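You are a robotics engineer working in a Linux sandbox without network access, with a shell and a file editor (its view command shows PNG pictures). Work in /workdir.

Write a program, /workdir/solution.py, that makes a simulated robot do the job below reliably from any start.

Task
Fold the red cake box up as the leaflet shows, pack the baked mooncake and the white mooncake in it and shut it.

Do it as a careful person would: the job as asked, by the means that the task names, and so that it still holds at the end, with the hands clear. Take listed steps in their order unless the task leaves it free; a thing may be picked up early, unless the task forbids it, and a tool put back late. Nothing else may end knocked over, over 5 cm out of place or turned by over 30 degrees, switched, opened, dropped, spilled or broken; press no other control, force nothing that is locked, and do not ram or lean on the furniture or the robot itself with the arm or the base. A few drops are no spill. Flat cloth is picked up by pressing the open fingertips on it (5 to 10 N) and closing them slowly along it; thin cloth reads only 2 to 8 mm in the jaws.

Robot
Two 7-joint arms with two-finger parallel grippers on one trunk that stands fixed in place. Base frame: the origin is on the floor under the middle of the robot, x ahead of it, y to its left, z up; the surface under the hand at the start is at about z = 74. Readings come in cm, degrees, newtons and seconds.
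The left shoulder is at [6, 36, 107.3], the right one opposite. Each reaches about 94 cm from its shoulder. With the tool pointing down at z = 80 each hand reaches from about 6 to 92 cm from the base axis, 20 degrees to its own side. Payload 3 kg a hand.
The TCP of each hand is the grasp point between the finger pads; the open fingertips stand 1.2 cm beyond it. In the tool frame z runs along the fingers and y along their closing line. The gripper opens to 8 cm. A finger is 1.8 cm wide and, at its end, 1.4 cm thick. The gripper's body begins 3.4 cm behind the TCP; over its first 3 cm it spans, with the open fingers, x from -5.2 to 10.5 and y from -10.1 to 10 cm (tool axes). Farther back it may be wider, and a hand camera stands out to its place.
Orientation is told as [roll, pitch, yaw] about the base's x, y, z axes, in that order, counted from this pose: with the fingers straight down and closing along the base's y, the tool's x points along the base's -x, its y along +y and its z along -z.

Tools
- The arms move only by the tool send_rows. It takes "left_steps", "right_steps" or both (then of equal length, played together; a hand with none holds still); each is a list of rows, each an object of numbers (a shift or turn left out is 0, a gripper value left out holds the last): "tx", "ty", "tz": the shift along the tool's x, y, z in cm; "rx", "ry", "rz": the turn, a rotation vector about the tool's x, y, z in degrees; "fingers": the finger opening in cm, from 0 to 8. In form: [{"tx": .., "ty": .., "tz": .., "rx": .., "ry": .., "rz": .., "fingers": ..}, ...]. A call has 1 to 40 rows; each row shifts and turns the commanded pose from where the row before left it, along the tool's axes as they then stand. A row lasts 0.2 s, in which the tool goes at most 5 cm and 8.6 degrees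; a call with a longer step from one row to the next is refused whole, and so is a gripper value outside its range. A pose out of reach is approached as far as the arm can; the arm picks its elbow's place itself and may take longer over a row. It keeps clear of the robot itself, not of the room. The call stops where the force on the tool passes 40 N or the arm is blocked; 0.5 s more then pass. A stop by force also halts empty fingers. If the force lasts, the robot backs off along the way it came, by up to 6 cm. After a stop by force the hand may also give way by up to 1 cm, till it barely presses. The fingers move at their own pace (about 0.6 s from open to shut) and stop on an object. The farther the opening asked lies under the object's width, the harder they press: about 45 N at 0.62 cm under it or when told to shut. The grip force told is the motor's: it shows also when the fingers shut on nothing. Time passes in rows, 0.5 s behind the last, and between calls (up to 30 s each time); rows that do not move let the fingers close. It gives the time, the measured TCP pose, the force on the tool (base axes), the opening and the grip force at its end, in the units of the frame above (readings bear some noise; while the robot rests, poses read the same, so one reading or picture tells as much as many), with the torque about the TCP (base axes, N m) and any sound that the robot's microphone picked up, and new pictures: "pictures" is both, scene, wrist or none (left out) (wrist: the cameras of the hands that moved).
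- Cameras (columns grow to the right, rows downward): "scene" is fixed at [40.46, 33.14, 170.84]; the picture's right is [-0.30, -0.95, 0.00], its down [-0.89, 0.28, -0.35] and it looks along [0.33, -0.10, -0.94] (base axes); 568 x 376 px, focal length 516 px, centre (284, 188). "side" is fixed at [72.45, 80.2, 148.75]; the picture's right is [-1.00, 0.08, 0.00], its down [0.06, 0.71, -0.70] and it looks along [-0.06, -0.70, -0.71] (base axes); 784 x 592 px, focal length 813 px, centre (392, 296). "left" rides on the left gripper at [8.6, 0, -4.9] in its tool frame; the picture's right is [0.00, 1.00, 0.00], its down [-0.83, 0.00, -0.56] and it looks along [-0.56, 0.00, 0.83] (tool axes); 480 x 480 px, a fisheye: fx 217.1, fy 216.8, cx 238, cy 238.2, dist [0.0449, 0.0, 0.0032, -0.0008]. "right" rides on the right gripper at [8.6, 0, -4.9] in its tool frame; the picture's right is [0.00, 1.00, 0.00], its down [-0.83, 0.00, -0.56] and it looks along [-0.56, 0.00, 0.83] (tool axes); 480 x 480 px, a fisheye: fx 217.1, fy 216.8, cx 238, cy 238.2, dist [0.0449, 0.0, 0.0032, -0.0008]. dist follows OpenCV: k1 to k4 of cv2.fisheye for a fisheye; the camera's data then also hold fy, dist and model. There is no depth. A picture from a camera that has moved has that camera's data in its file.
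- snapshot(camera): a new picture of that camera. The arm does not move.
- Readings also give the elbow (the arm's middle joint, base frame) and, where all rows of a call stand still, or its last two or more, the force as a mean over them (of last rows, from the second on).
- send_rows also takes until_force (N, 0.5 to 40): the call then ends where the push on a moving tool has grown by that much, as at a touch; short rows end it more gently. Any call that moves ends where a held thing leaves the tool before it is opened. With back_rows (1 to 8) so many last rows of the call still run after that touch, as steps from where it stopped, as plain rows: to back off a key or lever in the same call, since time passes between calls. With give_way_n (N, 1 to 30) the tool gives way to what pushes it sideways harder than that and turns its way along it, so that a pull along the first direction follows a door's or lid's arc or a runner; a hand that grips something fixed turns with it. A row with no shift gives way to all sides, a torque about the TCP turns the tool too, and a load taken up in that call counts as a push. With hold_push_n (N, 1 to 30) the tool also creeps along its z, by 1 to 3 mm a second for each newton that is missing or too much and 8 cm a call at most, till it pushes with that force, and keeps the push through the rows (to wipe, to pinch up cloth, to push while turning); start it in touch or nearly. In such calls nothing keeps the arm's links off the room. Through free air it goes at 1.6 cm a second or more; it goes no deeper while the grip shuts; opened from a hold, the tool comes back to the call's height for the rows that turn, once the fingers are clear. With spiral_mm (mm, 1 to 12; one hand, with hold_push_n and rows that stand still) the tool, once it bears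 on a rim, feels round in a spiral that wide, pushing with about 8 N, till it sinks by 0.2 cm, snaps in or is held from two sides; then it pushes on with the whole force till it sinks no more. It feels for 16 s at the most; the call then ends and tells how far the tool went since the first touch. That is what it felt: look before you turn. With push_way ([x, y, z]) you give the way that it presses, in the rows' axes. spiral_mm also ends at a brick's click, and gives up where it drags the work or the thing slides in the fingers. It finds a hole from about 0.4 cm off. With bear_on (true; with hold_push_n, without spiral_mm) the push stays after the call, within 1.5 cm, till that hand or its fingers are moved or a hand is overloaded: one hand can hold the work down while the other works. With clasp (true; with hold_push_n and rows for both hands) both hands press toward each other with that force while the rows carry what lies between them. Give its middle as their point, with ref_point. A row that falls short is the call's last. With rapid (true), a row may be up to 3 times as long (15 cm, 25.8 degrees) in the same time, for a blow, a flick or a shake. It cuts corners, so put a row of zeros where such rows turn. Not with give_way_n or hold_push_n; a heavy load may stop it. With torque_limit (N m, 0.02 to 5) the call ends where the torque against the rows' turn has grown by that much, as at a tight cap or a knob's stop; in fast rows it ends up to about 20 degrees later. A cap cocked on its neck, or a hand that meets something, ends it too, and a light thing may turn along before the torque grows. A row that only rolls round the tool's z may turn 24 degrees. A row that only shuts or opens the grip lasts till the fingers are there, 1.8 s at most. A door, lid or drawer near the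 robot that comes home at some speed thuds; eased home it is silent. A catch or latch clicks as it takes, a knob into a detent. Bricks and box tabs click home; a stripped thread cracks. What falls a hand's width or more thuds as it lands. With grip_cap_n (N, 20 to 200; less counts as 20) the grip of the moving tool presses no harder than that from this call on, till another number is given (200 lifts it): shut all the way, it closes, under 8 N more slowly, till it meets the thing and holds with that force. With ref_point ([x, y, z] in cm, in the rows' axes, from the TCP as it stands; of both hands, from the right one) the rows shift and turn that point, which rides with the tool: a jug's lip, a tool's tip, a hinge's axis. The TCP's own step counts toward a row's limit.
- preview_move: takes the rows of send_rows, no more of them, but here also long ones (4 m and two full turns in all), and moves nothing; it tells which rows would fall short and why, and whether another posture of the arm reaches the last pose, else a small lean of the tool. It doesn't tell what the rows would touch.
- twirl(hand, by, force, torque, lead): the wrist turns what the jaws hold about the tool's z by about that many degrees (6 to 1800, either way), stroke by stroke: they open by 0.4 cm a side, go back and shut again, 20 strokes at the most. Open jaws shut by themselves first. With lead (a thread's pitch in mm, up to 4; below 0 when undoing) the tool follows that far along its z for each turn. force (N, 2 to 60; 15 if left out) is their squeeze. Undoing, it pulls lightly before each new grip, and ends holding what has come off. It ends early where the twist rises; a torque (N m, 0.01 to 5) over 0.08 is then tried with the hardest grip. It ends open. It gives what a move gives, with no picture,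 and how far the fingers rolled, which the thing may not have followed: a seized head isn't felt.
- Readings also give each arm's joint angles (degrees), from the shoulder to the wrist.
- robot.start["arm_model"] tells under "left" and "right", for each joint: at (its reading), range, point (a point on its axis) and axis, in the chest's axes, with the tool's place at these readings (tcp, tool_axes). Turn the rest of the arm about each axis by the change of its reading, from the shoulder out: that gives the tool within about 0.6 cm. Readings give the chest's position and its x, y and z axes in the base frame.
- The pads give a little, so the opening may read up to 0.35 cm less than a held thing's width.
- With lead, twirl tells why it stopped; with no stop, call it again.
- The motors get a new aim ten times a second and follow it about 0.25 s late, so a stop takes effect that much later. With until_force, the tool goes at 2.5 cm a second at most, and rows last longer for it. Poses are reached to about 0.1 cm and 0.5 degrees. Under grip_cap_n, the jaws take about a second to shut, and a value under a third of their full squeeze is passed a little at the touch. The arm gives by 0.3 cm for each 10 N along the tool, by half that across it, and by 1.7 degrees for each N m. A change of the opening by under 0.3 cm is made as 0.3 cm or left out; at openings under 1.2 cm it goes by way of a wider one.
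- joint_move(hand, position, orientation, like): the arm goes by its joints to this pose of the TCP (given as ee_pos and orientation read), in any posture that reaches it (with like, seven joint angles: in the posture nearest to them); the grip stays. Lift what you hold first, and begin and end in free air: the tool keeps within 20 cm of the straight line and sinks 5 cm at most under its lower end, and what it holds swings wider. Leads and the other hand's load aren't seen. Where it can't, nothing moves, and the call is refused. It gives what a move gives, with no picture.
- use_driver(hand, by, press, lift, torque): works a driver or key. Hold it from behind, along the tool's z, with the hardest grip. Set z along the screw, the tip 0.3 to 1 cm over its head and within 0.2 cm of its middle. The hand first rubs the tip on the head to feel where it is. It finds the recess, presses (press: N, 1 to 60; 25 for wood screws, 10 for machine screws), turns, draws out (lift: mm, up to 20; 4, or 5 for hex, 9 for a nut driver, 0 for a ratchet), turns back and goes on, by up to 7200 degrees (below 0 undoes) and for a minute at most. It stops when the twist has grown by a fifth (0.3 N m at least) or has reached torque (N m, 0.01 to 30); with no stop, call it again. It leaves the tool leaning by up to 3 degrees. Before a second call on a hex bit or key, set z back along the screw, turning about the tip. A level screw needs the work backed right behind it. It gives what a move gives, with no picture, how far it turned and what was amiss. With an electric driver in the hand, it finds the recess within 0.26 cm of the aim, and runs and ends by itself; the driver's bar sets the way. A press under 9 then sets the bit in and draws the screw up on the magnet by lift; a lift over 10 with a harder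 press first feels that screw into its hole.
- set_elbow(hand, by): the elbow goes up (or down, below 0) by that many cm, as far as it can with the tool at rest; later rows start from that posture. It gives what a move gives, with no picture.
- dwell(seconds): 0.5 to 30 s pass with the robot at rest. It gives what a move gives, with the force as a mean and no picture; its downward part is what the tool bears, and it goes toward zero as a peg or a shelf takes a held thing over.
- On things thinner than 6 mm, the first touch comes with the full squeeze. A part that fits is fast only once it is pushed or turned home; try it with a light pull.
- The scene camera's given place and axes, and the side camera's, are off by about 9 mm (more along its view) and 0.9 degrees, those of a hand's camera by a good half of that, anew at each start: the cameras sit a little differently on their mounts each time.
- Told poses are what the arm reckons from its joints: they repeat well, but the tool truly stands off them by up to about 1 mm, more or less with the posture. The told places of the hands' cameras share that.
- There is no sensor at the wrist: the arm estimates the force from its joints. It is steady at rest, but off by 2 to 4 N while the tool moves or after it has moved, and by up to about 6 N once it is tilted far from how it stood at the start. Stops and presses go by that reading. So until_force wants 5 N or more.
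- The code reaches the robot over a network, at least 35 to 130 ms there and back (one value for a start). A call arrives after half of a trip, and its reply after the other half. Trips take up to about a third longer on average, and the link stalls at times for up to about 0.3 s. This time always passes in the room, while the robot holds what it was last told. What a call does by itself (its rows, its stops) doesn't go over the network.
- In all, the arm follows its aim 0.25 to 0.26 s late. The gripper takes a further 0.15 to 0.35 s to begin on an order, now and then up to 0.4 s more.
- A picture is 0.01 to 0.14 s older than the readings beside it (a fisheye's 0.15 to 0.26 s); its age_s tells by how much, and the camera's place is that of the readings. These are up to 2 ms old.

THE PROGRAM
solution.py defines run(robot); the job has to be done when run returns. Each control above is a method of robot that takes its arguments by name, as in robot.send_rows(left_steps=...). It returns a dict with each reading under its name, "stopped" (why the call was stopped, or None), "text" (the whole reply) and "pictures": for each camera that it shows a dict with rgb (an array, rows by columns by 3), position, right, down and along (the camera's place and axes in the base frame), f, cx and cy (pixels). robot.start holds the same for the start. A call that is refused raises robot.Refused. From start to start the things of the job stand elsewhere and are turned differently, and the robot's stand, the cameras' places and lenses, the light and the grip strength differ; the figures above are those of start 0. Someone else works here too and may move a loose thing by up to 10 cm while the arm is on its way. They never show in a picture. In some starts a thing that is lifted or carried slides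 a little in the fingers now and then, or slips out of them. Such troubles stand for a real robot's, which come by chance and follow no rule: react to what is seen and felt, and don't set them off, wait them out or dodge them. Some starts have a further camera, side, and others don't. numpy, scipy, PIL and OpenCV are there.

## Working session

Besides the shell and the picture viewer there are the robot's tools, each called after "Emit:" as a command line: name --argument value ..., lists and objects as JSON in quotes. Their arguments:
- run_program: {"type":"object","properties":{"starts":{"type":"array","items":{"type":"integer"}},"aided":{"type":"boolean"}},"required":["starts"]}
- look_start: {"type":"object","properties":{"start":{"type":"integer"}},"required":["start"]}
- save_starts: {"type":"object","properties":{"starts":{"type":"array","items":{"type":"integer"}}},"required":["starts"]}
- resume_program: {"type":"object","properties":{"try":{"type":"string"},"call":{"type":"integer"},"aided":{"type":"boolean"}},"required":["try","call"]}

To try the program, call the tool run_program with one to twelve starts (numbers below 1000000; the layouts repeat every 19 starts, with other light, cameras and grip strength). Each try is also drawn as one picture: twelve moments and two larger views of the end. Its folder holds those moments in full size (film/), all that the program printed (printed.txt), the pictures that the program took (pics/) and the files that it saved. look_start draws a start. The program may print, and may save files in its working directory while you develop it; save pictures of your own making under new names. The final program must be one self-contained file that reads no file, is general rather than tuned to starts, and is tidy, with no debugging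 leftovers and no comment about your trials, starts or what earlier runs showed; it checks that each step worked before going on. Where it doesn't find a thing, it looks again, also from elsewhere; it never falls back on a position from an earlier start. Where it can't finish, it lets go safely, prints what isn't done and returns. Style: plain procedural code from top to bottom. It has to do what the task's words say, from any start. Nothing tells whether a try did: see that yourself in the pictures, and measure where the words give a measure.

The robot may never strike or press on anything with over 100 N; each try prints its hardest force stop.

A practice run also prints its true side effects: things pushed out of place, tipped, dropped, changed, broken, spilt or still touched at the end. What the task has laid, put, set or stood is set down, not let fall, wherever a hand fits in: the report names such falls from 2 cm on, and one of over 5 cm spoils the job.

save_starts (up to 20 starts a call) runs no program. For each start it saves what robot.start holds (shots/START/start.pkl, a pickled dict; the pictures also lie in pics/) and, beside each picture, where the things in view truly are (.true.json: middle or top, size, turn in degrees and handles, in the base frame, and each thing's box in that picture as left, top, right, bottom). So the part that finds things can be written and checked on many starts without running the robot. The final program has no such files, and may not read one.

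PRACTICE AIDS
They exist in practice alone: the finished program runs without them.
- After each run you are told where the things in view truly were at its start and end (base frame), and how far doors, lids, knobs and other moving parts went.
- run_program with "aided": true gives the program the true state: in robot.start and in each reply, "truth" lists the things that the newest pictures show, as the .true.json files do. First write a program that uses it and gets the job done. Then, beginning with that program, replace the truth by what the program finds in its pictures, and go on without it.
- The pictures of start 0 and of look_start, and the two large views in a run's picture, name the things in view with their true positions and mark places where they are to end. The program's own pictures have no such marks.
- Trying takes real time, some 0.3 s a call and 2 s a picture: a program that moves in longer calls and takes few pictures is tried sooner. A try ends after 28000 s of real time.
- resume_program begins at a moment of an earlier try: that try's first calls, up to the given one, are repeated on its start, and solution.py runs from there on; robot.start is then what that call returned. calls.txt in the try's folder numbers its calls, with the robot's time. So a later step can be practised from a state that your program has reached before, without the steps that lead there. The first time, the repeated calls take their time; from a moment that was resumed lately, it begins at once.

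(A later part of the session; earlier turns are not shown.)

```bash
cd /workdir; ls; wc -l s/*.py
```

```text
pics
runs
s
shots
solution.py
start0
w
   97 s/a_head.py
  194 s/b_see.py
   50 s/c_find.py
  190 s/d_move.py
   76 s/e_look.py
  128 s/f_place.py
  243 s/g_fold.py
  215 s/h_pack.py
 1193 total
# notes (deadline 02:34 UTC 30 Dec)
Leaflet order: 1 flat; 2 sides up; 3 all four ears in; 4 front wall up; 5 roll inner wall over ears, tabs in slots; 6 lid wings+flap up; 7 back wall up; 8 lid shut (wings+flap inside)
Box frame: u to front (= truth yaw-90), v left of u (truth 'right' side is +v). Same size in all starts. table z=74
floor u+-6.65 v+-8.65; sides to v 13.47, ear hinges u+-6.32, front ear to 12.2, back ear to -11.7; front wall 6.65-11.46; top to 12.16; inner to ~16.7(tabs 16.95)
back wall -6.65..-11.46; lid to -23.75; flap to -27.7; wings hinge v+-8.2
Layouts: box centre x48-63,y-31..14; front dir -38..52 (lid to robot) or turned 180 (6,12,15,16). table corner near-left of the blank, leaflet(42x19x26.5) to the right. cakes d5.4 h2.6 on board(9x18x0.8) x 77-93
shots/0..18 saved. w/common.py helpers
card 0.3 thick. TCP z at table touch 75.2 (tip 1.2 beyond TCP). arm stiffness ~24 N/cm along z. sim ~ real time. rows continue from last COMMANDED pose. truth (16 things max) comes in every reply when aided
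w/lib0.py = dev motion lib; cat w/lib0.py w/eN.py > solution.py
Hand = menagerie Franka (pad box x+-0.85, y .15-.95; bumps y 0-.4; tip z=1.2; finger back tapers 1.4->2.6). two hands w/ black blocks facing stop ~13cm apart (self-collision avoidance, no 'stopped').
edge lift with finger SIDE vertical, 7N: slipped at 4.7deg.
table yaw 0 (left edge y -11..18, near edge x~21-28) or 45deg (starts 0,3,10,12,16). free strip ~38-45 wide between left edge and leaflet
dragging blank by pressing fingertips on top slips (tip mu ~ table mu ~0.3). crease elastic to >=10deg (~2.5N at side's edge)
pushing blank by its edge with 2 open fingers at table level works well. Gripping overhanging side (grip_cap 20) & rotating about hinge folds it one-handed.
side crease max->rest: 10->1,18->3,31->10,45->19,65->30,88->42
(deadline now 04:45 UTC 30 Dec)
110->53, 135->69 (hard stop ~135), pressed 18N:142->77, 28N:145->82, 32N:147->84 (ears bend back -11). no time creep, repeating doesn't add.
two-handed side overfold works (w/e5.py): hold floor 15N at far side lean 15, pusher lean 20, hands' long axis along u
```

```bash
cd /workdir; cat s/a_head.py s/d_move.py
```

```text
"""Folds the red cake box as its leaflet shows, packs the two mooncakes and shuts the lid.

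Lengths are in cm and angles in degrees. The box's own frame has its origin in the middle of the floor panel,
u toward the front wall and v across. Flat panels get their first lift where they overhang the table's left edge.
"""
import cv2
import numpy as np
from scipy.optimize import least_squares
from scipy.spatial.transform import Rotation as Rot

Z = np.array([0.0, 0.0, 1.0])
DOWN = np.diag([-1.0, 1.0, -1.0])
HANDS = ('left', 'right')
SIGN = {'left': 1, 'right': -1}
OTHER = {'left': 'right', 'right': 'left'}
SHOULDER = {hand: np.array([6.0, 36.0 * SIGN[hand], 107.3]) for hand in HANDS}
TIP, FINGER_HALF, FINGER_THICK, HAND_LENGTH = 1.2, 0.87, 1.4, 21.0
BODY_CORNER = np.array([-5.1, 0.0, -4.55])
PAD, STIFFNESS = 0.35, 33.0

CARD, FLOOR_U, FLOOR_V, WALL, LID, SKIRT = 0.3, 6.65, 8.65, 4.82, 12.29, 3.95
EAR_U, WING_U, WING_V, FLAP_U = 6.32, -19.0, 8.2, -23.75
CAKES = ('baked', 'white')
CAKE_RADIUS, CAKE_HEIGHT, GRIP_RISE, BOARD = 2.7, 2.6, 0.55, 0.8


def both_sides(half):
    return half + [(a, -b) for a, b in reversed(half)]


# Each panel: its parent, a point on its crease, the way it points when flat, and its outline on the flat blank.
PANELS = {
    'floor': (None, (0, 0), (1, 0), both_sides([(-6.65, 8.65), (6.65, 8.65)])),
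    'front': ('floor', (6.65, 0), (1, 0), both_sides([(6.65, 8.65), (11.46, 8.65)])),
    'top': ('front', (11.46, 0), (1, 0), both_sides([(11.46, 8.3), (12.16, 8.3)])),
    'inner': ('top', (12.16, 0), (1, 0), both_sides([(12.16, 8.3), (16.7, 8.15), (16.7, 6.4), (17.0, 6.4),
                                                     (17.0, 3.2), (16.7, 3.2)])),
    'back': ('floor', (-6.65, 0), (-1, 0), both_sides([(-6.65, 8.5), (-11.46, 8.5)])),
    'lid': ('back', (-11.46, 0), (-1, 0), both_sides([(-11.46, 8.2), (-23.75, 8.2)])),
    'flap': ('lid', (-23.75, 0), (-1, 0), both_sides([(-23.75, 7.7), (-27.73, 6.6)])),
}
for sign in (1, -1):
    for name, parent, crease, way, shape in (
            ('side', 'floor', (0, 8.65), (0, 1), [(-6.32, 8.65), (-6.32, 13.44), (6.32, 13.44), (6.32, 8.65)]),
            ('front ear', ('side', sign), (6.32, 0), (1, 0),
             [(6.32, 8.95), (6.32, 13.25), (10.3, 13.25), (12.28, 12.3), (12.28, 8.95)]),
            ('back ear', ('side', sign), (-6.32, 0), (-1, 0),
             [(-6.32, 8.95), (-6.32, 13.25), (-10.0, 13.25), (-11.83, 12.4), (-11.83, 8.95)]),
            ('wing', 'lid', (0, 8.2), (0, 1),
             [(-23.15, 8.2), (-21.6, 12.16), (-16.6, 12.16), (-14.6, 11.2), (-13.0, 9.8), (-11.9, 8.2)])):
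        mirror = np.array([1, sign])
        PANELS[name, sign] = parent, crease * mirror, way * mirror, shape * mirror

SIDES, WINGS = [('side', 1), ('side', -1)], [('wing', 1), ('wing', -1)]
EARS = [(kind, side) for kind in ('front ear', 'back ear') for side in (1, -1)]
FRONT, BACK = ['front', 'top', 'inner'], ['back', 'lid', 'flap']
CREASES = SIDES + EARS + FRONT + BACK + WINGS

S = {}


class Trouble(Exception):
    pass


def unit(v):
    v = np.asarray(v, float)
    return v / np.linalg.norm(v)


def sin(deg):
    return np.sin(np.radians(deg))


def cos(deg):
    return np.cos(np.radians(deg))


def heading(deg):
    return np.array([cos(deg), sin(deg), 0.0])


def bearing(v):
    return np.degrees(np.arctan2(v[1], v[0]))


def wrap(deg):
    return (deg + 180) % 360 - 180


def rot(axis, deg):
    return Rot.from_rotvec(unit(axis) * np.radians(deg)).as_matrix()


def sweep(first, last, step):
    """Evenly spaced values after the first, up to the last."""
    return np.linspace(first, last, int(np.ceil(abs(last - first) / step)) + 1)[1:]


# ---------------------------------------------------------------- moving

def measured(hand):
    turn = Rot.from_euler('xyz', S['reply'][hand + '_orientation'], degrees=True).as_matrix()
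    return np.array(S['reply'][hand + '_ee_pos'], float), turn @ DOWN


def force(hand):
    return np.array(S['reply'][hand + '_wrist_force'], float)


def jaws(hand):
    return S['reply'][hand + '_grip_width'], S['reply'][hand + '_gripper_force']


def shifted(hand, shift):
    p, R = S['aim'][hand]
    return p + shift, R


def stance(camera, toward=None, lean=0.0):
    """Tool axes of a hand that points down, its camera to one side and its top leaning toward another."""
    x = unit(np.asarray(camera, float) * [1, 1, 0])
    upright = np.column_stack([x, np.cross(-Z, x), -Z])
    return upright if toward is None else rot(np.cross(Z, toward), lean) @ upright


def rows_for(hand, way, step, turn):
    """The rows that lead through these poses, each with the pose that it leaves."""
    p, R = S['aim'][hand]
    rows = []
    for q, Q, *width in way:
        spin = Rot.from_matrix(R.T @ Q).as_rotvec()
        n = max(1, int(np.ceil(max(np.linalg.norm(q - p) / step, np.degrees(np.linalg.norm(spin)) / turn))))
        shift = (q - p) / n
        for _ in range(n):
            values = *R.T @ shift, *np.degrees(spin / n), *width
            p, R = p + shift, R @ Rot.from_rotvec(spin / n).as_matrix()
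            rows.append((dict(zip(('tx', 'ty', 'tz', 'rx', 'ry', 'rz', 'fingers'), map(float, values))), p, R))
    return rows


def attempt(ways, step=4.5, turn=8.3, **options):
    """Runs each hand through its poses (position, axes[, opening]). Gives what ended that early, or None."""
    rows = {hand: rows_for(hand, way, step, turn) for hand, way in ways.items()}
    count = max(map(len, rows.values()))
    for mine in rows.values():
        mine += [({'tx': 0.0}, *mine[-1][1:])] * (count - len(mine))
    for first in range(0, count, 40):
        steps = {hand + '_steps': [row[0] for row in mine[first:first + 40]] for hand, mine in rows.items()}
        S['reply'] = S['robot'].send_rows(**steps, **options)
        fault = S['reply']['stopped'] or ('out of reach' in S['reply']['text'] and 'a hand fell short') or None
        if fault:
            S['aim'].update({hand: measured(hand) for hand in ways})
            return fault
        S['aim'].update({hand: mine[first:first + 40][-1][1:] for hand, mine in rows.items()})
    return None


def move(ways, **options):
    fault = attempt(ways, **options)
    if fault:
        raise Trouble(fault)


def go(hand, way, **options):
    move({hand: way}, **options)


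def wrist_turn(hand, p, R):
    """The camera's bearing, how far that is from the middle of the wrist's range, and the tool's lean."""
    lean = Rot.align_vectors([R[:, 2]], [-Z])[0]
    middle = bearing(p - SHOULDER[hand]) + 180 - 45 * SIGN[hand]
    off = wrap(bearing(lean.inv().apply(R[:, 0])) - middle)
    return middle + off, off, lean.as_rotvec()


def stretch(hand, p, R):
    """How far the wrist is from the shoulder."""
    return np.linalg.norm(p - HAND_LENGTH * R[:, 2] - SHOULDER[hand])


def strain(hand, p, R):
    """How hard a pose is for the arm: 0 when easy, about 1 at its limits."""
    return max(abs(stretch(hand, p, R) - 58) / 21, abs(wrist_turn(hand, p, R)[1]) / 150)


def route(hand, q, Q, width, clear):
    """Up, across and down to a height over the table above the pose, with the wrist turning the way that it can."""
    p, R = S['aim'][hand]
    low = max(q[2], S['table'] + clear)
    a, b = (np.array([*point[:2], max(p[2], low)]) for point in (p, q))
    (first, _, lean0), (last, _, lean1) = wrist_turn(hand, a, R), wrist_turn(hand, b, Q)
    way = [(a + (b - a) * t, t) for t in (0, *sweep(0, 1, 1 / (1 + abs(last - first) / 40 + np.linalg.norm(b - a) / 20)))]
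    poses = []
    for point, t in way + [(np.array([*q[:2], low]), 1)]:
        upright = stance(heading(first + (last - first) * t))
        leans = [Rot.from_rotvec((lean0 + (lean1 - lean0) * t) * k / 5).as_matrix() @ upright for k in range(6)]
        poses.append((point, max(leans[::-1], key=lambda turn: min(stretch(hand, point, turn), 33)), width))
    return [poses[0][:2], *poses[1:]]


def straighten(hand, p, R):
    """Brings the arm by its joints to a pose in free air, in its plain posture with the elbow up."""
    like = [-SIGN[hand] * bearing(p - SHOULDER[hand]), 0, 0, 135, 0, 55, SIGN[hand] * wrist_turn(hand, p, R)[1] - 45]
    turn = Rot.from_matrix(R @ DOWN).as_euler('xyz', degrees=True)
    S['reply'] = S['robot'].joint_move(hand=hand, position=list(map(float, p)), orientation=list(map(float, turn)),
                                       like=list(map(float, like)))
    S['aim'][hand] = p, R


def travel(goals, clear=10.0):
    """Brings hands to their poses (position, axes, opening) over the things, feeling for the last of the way down."""
    if len(goals) > 1:
        attempt({hand: route(hand, *goal, clear)[:1] for hand, goal in goals.items()})
    for hand in sorted(goals, key=lambda h: -np.linalg.norm((goals[h][0] - S['aim'][OTHER[h]][0])[:2])):
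        for tries_left in (2, 1, 0):
            way = route(hand, *goals[hand], clear)
            fault = attempt({hand: way + way[-1:] * 2})
            if not fault:
                break
            if S['reply']['stopped'] or not tries_left:
                raise Trouble(fault)
        S['aim'][hand] = measured(hand)
        if way[-1][0][2] > goals[hand][0][2] + 0.1 or not np.allclose(way[-1][1], goals[hand][1]):
            go(hand, [goals[hand]], until_force=12)
        if clear > 25 and np.abs(S['reply'][hand + '_joint angles'])[[2, 4]].max() > 30:
            straighten(hand, *goals[hand][:2])


def rest_pose(hand):
    """A place high up on the hand's own side, out of the other's way."""
    aside = max(SIGN[hand] * S['box']['y'] + 36, 40)
    return np.array([42, SIGN[hand] * aside, S['table'] + 35]), stance(SIGN[hand] * heading(90)), 8.0


def tip_corners(R, width):
    return np.array([[x * FINGER_HALF, y * (width / 2 + t), TIP]
                     for x in (-1, 1) for y in (-1, 1) for t in (0, FINGER_THICK)]) @ R.T


def tip_at(point, R, width):
    """The pose at which the middle of the fingertips' lowest edge is at the point."""
    corners = tip_corners(R, width)
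    return point - corners[corners[:, 2] < corners[:, 2].min() + 0.02].mean(0), R, width


def hold(hand, point, R, width, newtons, clear=10.0):
    """Presses the open fingertips on the card at a point."""
    p = tip_at(point, R, width)[0]
    travel({hand: (p + 0.7 * Z, R, width)}, clear)
    idle = force(hand)[2]
    go(hand, [(p - newtons / STIFFNESS * Z, R)], step=0.4)
    for _ in range(2):
        missing = newtons - (force(hand)[2] - idle)
        if missing > 2.5:
            go(hand, [shifted(hand, -min(missing, 12) / STIFFNESS * Z)])
    if force(hand)[2] - idle < newtons / 2:
        raise Trouble('the %s hand found no card to hold down' % hand)


def lift(hands, height=7.0):
    move({hand: [shifted(hand, 1.2 * Z)] for hand in hands}, step=0.6)
    move({hand: [shifted(hand, (height - 1.2) * Z)] for hand in hands})


def let_go(hand, width=3.6):
    p, R = measured(hand)
    attempt({hand: [(p, R)] + [(p, R, width)] * 4})
    go(hand, [(p - 4.5 * R[:, 2], R, width)], step=1.5)


def retreat():
    """Opens the jaws where they grip, draws both hands back and up, and rests them."""
    for hand in HANDS:
        p, R = measured(hand)
        width, grip = jaws(hand)
        attempt({hand: [(S['aim'][hand][0], R, min(width + 2.5, 8) if grip > 1 and width > 0.1 else width)] * 4})
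        if p[2] < S['table'] + 20:
            back = -3 * R[:, 2] if p[2] > S['table'] + 1 else 3 * S['out']
            attempt({hand: [(p + back, R), (p + back + 6 * Z, R), (p + back + 9 * Z + 6 * SIGN[hand] * S['out'], R)]},
                    step=1.5)
    attempt({hand: route(hand, *rest_pose(hand), 35)[:1] for hand in HANDS})
    for hand in HANDS:
        try:
            straighten(hand, *rest_pose(hand)[:2])
        except S['robot'].Refused:
            attempt({hand: route(hand, *rest_pose(hand), 35)})
```

```bash
cd /workdir; cat s/b_see.py s/c_find.py s/e_look.py
```

```text
# ---------------------------------------------------------------- seeing

def eye(view, mount=None):
    """The camera's place and axes, put right by the shift and turn that were found for its mount."""
    mount = S['mounts'].get(view['camera'], np.zeros(6)) if mount is None else mount
    axes = np.column_stack([view['right'], view['down'], view['along']])
    return view['position'] + axes @ mount[:3], axes @ Rot.from_rotvec(np.radians(mount[3:])).as_matrix()


def colours(view, places, height=0.0):
    """What the picture shows at a grid of places (x, y) at that height over the table. Black where it shows none."""
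    origin, axes = eye(view)
    x, y, z = np.moveaxis((np.insert(places, 2, S['table'] + height, axis=-1) - origin) @ axes, -1, 0)
    radius = np.hypot(x, y) + 1e-9
    angle = np.arctan2(radius, z)
    if view.get('model') == 'fisheye':
        scale = angle * np.polyval([*view['dist'][::-1], 1], angle ** 2) / radius
        seen = angle < np.radians(60)
    else:
        scale, seen = 1 / np.maximum(z, 1e-6), z > 0
    column = np.where(seen, view['cx'] + view['f'] * scale * x, -9)
    row = view['cy'] + view.get('fy', view['f']) * scale * y
    picture = cv2.GaussianBlur(np.float32(view['rgb']), (0, 0), 0.7)
    return cv2.remap(picture, np.float32(column), np.float32(row), cv2.INTER_LINEAR)


def grid(middle, half, step):
    ticks = np.arange(-half, half, step)
    return np.stack(np.meshgrid(middle[0] + ticks, middle[1] + ticks), -1)


def is_red(rgb):
    r, g, b = np.moveaxis(rgb, -1, 0)
    return (r > 25) & (g < 0.6 * r) & (b > 0.68 * g)


def is_wood(rgb):
    r, g, b = np.moveaxis(rgb, -1, 0)
    return (g > 0.65 * r) & (b < 0.78 * g) & (g < r) & (r > 50)


def rim(shape):
    """Points all round an outline, and the way it runs at each."""
    corners = np.insert(np.asarray(shape, float), 2, CARD / 2, axis=1)
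    points, runs = [], []
    for a, b in zip(corners, np.roll(corners, -1, 0)):
        n = max(1, round(np.linalg.norm(b - a) / 0.4))
        points += [a + (b - a) * (i + 0.5) / n for i in range(n)]
        runs += [unit(b - a)] * n
    return corners, np.array(points), np.array(runs)


RIMS = {name: rim(panel[3]) for name, panel in PANELS.items()}


def model(state):
    """The box as it stands in this state: each panel's corners, and points on all rims with their runs and faces."""
    frames, corners, points, runs, faces = {}, [], [], [], []
    for name, (parent, crease, way, _) in PANELS.items():
        if parent is None:
            R, t = rot(Z, state['yaw']), np.array([state['x'], state['y'], S['table']])
        else:
            pivot, turn = np.array([*crease, CARD / 2]), rot(np.cross([*way, 0], Z), state[name])
            R, t = frames[parent]
            R, t = R @ turn, t + R @ (pivot - turn @ pivot)
        frames[name] = R, t
        corners.append(RIMS[name][0] @ R.T + t)
        points.append(RIMS[name][1] @ R.T + t)
        runs.append(RIMS[name][2] @ R.T)
        faces.append(np.tile(R[:, 2], (len(points[-1]), 1)))
    return corners, np.vstack(points), np.vstack(runs), np.vstack(faces)


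def shadow(origin, points):
    """Where the lines of sight through these points meet the table's plane."""
    return origin[:2] + (points[:, :2] - origin[:2]) * ((origin[2] - S['table']) / (origin[2] - points[:, 2:]))


def silhouette(origin, corners, places):
    """The box's shadow from that eye, drawn on a grid of places."""
    mask = np.zeros(places.shape[:2], np.uint8)
    step = places[0, 1, 0] - places[0, 0, 0]
    for panel in corners:
        polygon = np.int32((shadow(origin, panel) - places[0, 0]) / step * 16)
        cv2.fillPoly(mask, [polygon], 1, shift=4)
        cv2.polylines(mask, [polygon], True, 1, max(1, round(0.2 / step)), shift=4)
    return mask


def edge_marks(view, state, reach):
    """Looks across the model's silhouette for the edge of the red card, as far as reach to each side."""
    origin, axes = eye(view)
    corners, points, runs, faces = model(state)
    flat = shadow(origin, points)
    normals = (shadow(origin, points + 0.1 * runs) - flat) @ [[0, 1], [-1, 0]]
    normals /= np.linalg.norm(normals, axis=1, keepdims=True) + 1e-9
    places = grid(flat.mean(0), 40, 0.1)
    mask = silhouette(origin, corners, places)

    def covered(shift):
        cell = np.clip(np.int32(np.round((flat + shift * normals - places[0, 0]) / 0.1)), 0, len(mask) - 1)
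        return mask[cell[:, 1], cell[:, 0]] > 0

    outward = (covered(-0.35) & covered(-0.7) & ~covered(0.35) & ~covered(0.7)).astype(float)
    outward -= covered(0.35) & covered(0.7) & ~covered(-0.35) & ~covered(-0.7)
    index = np.flatnonzero(outward)
    flat, normals = flat[index], normals[index] * outward[index, None]
    thickness = np.abs(np.sum((shadow(origin, points[index] + CARD / 2 * faces[index]) - flat) * normals, 1))
    offsets = np.arange(-reach - 0.5, reach + 0.51, 0.1)
    rgb = colours(view, flat[:, None] + (thickness[:, None] + offsets)[..., None] * normals[:, None])
    redness, red = rgb @ [1, -2, 1], is_red(rgb)
    fall = (redness[:, :-2] - redness[:, 2:])[:, 3:-3]
    score = (fall * (red[:, :-8] & ~red[:, 8:] & (rgb[:, 8:].sum(-1) > 0)))[:, 1:-1]
    best = np.argmax(score, 1) + 1
    a, b, c = (fall[np.arange(len(fall)), best + k] for k in (-1, 0, 1))
    found = offsets[best + 4] + 0.1 * np.clip((c - a) / np.maximum(4 * b - 2 * a - 2 * c, 1e-6), -1, 1)
    good = score.max(1) > 4
    rays = (np.insert(flat + found[:, None] * normals, 2, S['table'], axis=1) - origin) @ axes
    return index[good], normals[good], rays[good], np.sum(rgb.sum(-1).min(1) > 0)


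def fit_box(views, state, free=(), cameras=(), reaches=(1.5, 0.8, 0.4, 0.4)):
    """Fits the box's place, its creases and the named cameras' mounts to the pictures. The free creases may be far off.

    Gives the new state and the share of the silhouette that agrees with it in the worst picture."""
    keys = ['x', 'y', 'yaw', *CREASES]
    expected = np.array([state[name] for name in CREASES])
    trust = np.array([1 if cameras else 0.002 if name in free else 0.012 for name in CREASES])

    def unpack(values):
        return dict(zip(keys, values)), dict(zip(cameras, values[len(keys):].reshape(-1, 6)))

    def misses(values):
        guess, mounts = unpack(values)
        points, result = model(guess)[1], []
        for view, (index, normals, rays, _) in zip(views, marks):
            origin, axes = eye(view, mounts.get(view['camera']))
            result.append(np.sum((shadow(origin, points[index]) - shadow(origin, origin + rays @ axes.T)) * normals, 1))
        return result

    def errors(values):
        softened = reach / 4 * np.arctan(np.concatenate(misses(values)) / (reach / 4))
        return np.concatenate([softened, trust * (values[3:len(keys)] - expected), 0.1 * values[len(keys):]])

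    values = np.concatenate([[state[k] for k in keys]] + [S['mounts'].get(c, np.zeros(6)) for c in cameras])
    for reach in reaches:
        marks = [edge_marks(view, state, reach) for view in views]
        values = least_squares(errors, values, x_scale='jac', max_nfev=12).x
        state, mounts = unpack(values)
        S['mounts'].update(mounts)
    return state, min(np.sum(np.abs(m) < 0.3) / max(mark[3], 60) for m, mark in zip(misses(values), marks))


def search_box(view, state, middle):
    """The place and turn in which the box, folded as in this state, best covers a red patch of the picture."""
    origin = eye(view)[0]
    places = grid(middle, 55, 0.5)
    red = cv2.morphologyEx(np.uint8(is_red(colours(view, places))), cv2.MORPH_OPEN, np.ones((3, 3)))
    count, labels, stats, _ = cv2.connectedComponentsWithStats(red)
    best = 0, state
    for label in [k for k in range(1, count) if 120 < stats[k, cv2.CC_STAT_AREA] / 4 < 1600]:
        patch = labels == label
        centre = places[patch].mean(0)
        for yaw in range(-180, 180, 5):
            guess = {**state, 'x': centre[0], 'y': centre[1], 'yaw': yaw}
            for _ in range(3):
                mask = silhouette(origin, model(guess)[0], places) > 0
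                overlap = np.sum(mask & patch) / np.sum(mask | patch)
                best = max(best, (overlap, dict(guess)), key=lambda pair: pair[0])
                if mask.any():
                    guess['x'], guess['y'] = [guess['x'], guess['y']] + centre - places[mask].mean(0)
    return best


def rough_fit(views, state, free=()):
    """Shifts, turns and folds the model step by step till its silhouettes cover the red in the pictures."""
    places = grid(model(state)[1].mean(0), 40, 0.4)
    targets = [(eye(view)[0], colours(view, places)) for view in views]
    targets = [(origin, is_red(rgb), rgb.sum(-1) > 0) for origin, rgb in targets]

    def misfit(guess):
        corners = model(guess)[0]
        wrong = sum(np.sum(((silhouette(origin, corners, places) > 0) != red) & seen) for origin, red, seen in targets)
        return wrong + 0.3 * sum(abs(guess[name] - state[name]) for name in free)

    best = state
    for size in (4, 2, 1, 0.5):
        for key, step in (('x', size), ('y', size), ('yaw', 2 * size)) * 2:
            best = min(({**best, key: best[key] + k * step} for k in (0, -1, 1)), key=misfit)
        for name in free if size < 2 else ():
            best = min(({**best, name: angle} for angle in (best[name], *range(-30, 121, 10))), key=misfit)
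    return best


def table_edge(views, first, last):
    """The longest straight edge of the table that faces between these bearings: its outward normal and offset."""
    points, outs = [], []
    for view in views:
        places = grid(view['position'], 60, 0.25)
        rgb = colours(view, places)
        wood = cv2.GaussianBlur(np.float32(is_wood(rgb)), (0, 0), 2.5)
        hidden = cv2.dilate(np.uint8((rgb.sum(-1) == 0) | (is_red(rgb) & (rgb[..., 0] > 90))), np.ones((7, 7)))
        border = (np.abs(wood - 0.5) < 0.1) & (hidden == 0)
        slope = np.stack(np.gradient(wood)[::-1], -1)[border]
        points.append(places[border])
        outs.append(np.degrees(np.arctan2(-slope[:, 1], -slope[:, 0])))
    points, outs = np.vstack(points), np.concatenate(outs)
    best = np.zeros((0, 2)), first
    for facing in np.arange(first, last, 0.5):
        alike = points[np.abs(wrap(outs - facing)) < 15]
        offsets = alike @ heading(facing)[:2]
        counts, ticks = np.histogram(offsets, np.arange(-150, 150, 0.25))
        peak = ticks[np.argmax(np.convolve(counts, [1, 1, 1, 1], 'same'))]
        best = max(best, (alike[np.abs(offsets - peak) < 0.6], facing), key=lambda pair: len(pair[0]))
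    if len(best[0]) < 80:
        return None
    normal = np.append(np.linalg.svd(best[0] - best[0].mean(0), full_matrices=False)[2][1], 0)
    normal *= np.sign(normal @ heading(best[1]))
    return normal, np.median(best[0] @ normal[:2])


def looks_like(cake, rgb):
    r, g, b = np.moveaxis(rgb, -1, 0)
    if cake == 'white':
        return (b > 0.76 * r) & (g > 0.85 * r) & (b < 1.12 * r) & (r > 70)
    return (g > 0.38 * r) & (g < 0.69 * r) & (b < 0.62 * g) & (r > 40)


def spot_cake(view, cake, middle, half, foot=BOARD):
    """How clearly a round patch of that cake's colour and size stands out near the middle, and where."""
    places = grid(middle, half + 5, 0.2)
    rgb = colours(view, places, foot + CAKE_HEIGHT / 2)
    patch = np.float32(looks_like(cake, rgb))
    radius = np.linalg.norm(grid((0, 0), 4.7, 0.2) + 0.1, axis=-1)
    disc, ring = np.float32(radius < CAKE_RADIUS - 0.2), np.float32((radius > CAKE_RADIUS + 0.7) & (radius < 4.6))
    score = cv2.filter2D(patch, -1, disc / disc.sum() - ring / ring.sum())
    score[(places @ S['out'][:2] > S['edge']) | (np.linalg.norm(places - middle[:2], axis=-1) > half)] = 0
    centre = places[np.unravel_index(np.argmax(score), score.shape)]
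    for _ in range(3):
        near = (patch > 0) & (np.linalg.norm(places - centre, axis=-1) < CAKE_RADIUS + 0.8)
        centre = places[near].mean(0) if near.any() else centre
    return score.max(), np.array([*centre, S['table'] + foot + CAKE_HEIGHT / 2])


# ---------------------------------------------------------------- keeping track of the box

def axes():
    return heading(S['box']['yaw']), heading(S['box']['yaw'] + 90)


def at(a, b=0.0, z=0.0):
    u, v = axes()
    return np.array([S['box']['x'], S['box']['y'], S['table']]) + a * u + b * v + z * Z


def side_toward(way):
    return 1 if axes()[1] @ way > 0 else -1


def picture(camera):
    view = S['robot'].snapshot(camera=camera)['pictures'][camera]
    return {**view, **{key: np.array(view[key]) for key in ('position', 'right', 'down', 'along')}, 'camera': camera}


def overlook(height=28.0, swing=0.0):
    """Pictures from both hands, held side by side over the box."""
    points = model(S['box'])[1]
    middle = (points.min(0) + points.max(0)) / 2
    middle = np.array([*middle[:2], S['table'] + height]) - max(middle[0] - 54, 0) * S['along']
    travel({hand: (middle + (12 + abs(swing) / 30) * SIGN[hand] * S['out'],
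                   stance(rot(Z, swing) @ S['out'] * SIGN[hand]), 8.0) for hand in HANDS}, height)
    return [picture(hand) for hand in HANDS]


def search():
    """Finds the box anew: with the scene camera, or else with the hands' cameras from a few places."""
    travel({hand: rest_pose(hand) for hand in HANDS}, 35)
    overlap, state = search_box(picture('scene'), S['box'], (55, 0))
    for hand, y in (('left', 20), ('right', -20), ('left', 0)):
        if overlap < 0.7:
            travel({hand: (np.array([52, y, S['table'] + 42]), DOWN, 8.0), OTHER[hand]: rest_pose(OTHER[hand])}, 35)
            overlap, state = max((overlap, state), search_box(picture(hand), S['box'], (55, y)), key=lambda p: p[0])
    if overlap < 0.5:
        raise Trouble('the box is not to be seen')
    S['box'] = state


def look(*creases):
    """Measures where the box stands and how far these creases are folded."""
    for height in (28, 31, 34):
        S['views'] = views = overlook(height)
        state, share = fit_box(views, rough_fit(views, S['box'], creases), creases)
        if share > 0.5:
            S['box'], moved = state, np.hypot(state['x'] - S['box']['x'], state['y'] - S['box']['y'])
            if moved < 4:
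                return
        else:
            search()
    raise Trouble('the box does not look as it should')


def survey():
    """Finds the blank, the table's left edge and the cakes, and how the hands' cameras sit on their mounts."""
    search()
    views = overlook(30, -70) + overlook(24, 70) + overlook()
    S['mounts'] = {}
    S['box'], share = fit_box(views, rough_fit(views[-2:], S['box']), cameras=HANDS, reaches=(2, 1.5, 0.8, 0.4, 0.4))
    edge = table_edge(views, 60, 160)
    if share < 0.5 or edge is None:
        raise Trouble('the pictures of the blank and the table do not agree')
    S['out'], S['edge'] = edge
    S['along'] = np.cross(S['out'], Z)
    travel({hand: rest_pose(hand) for hand in HANDS}, 35)
    scene = picture('scene')
    fit_box([scene, *views], S['box'], cameras=('scene',), reaches=(3, 2, 1.5, 0.8, 0.4))
    for cake in CAKES:
        S['cakes'][cake] = max((spot_cake(view, cake, at(0) + 25 * S['along'], 35) for view in (scene, *views)),
                               key=lambda pair: pair[0])[1]
```

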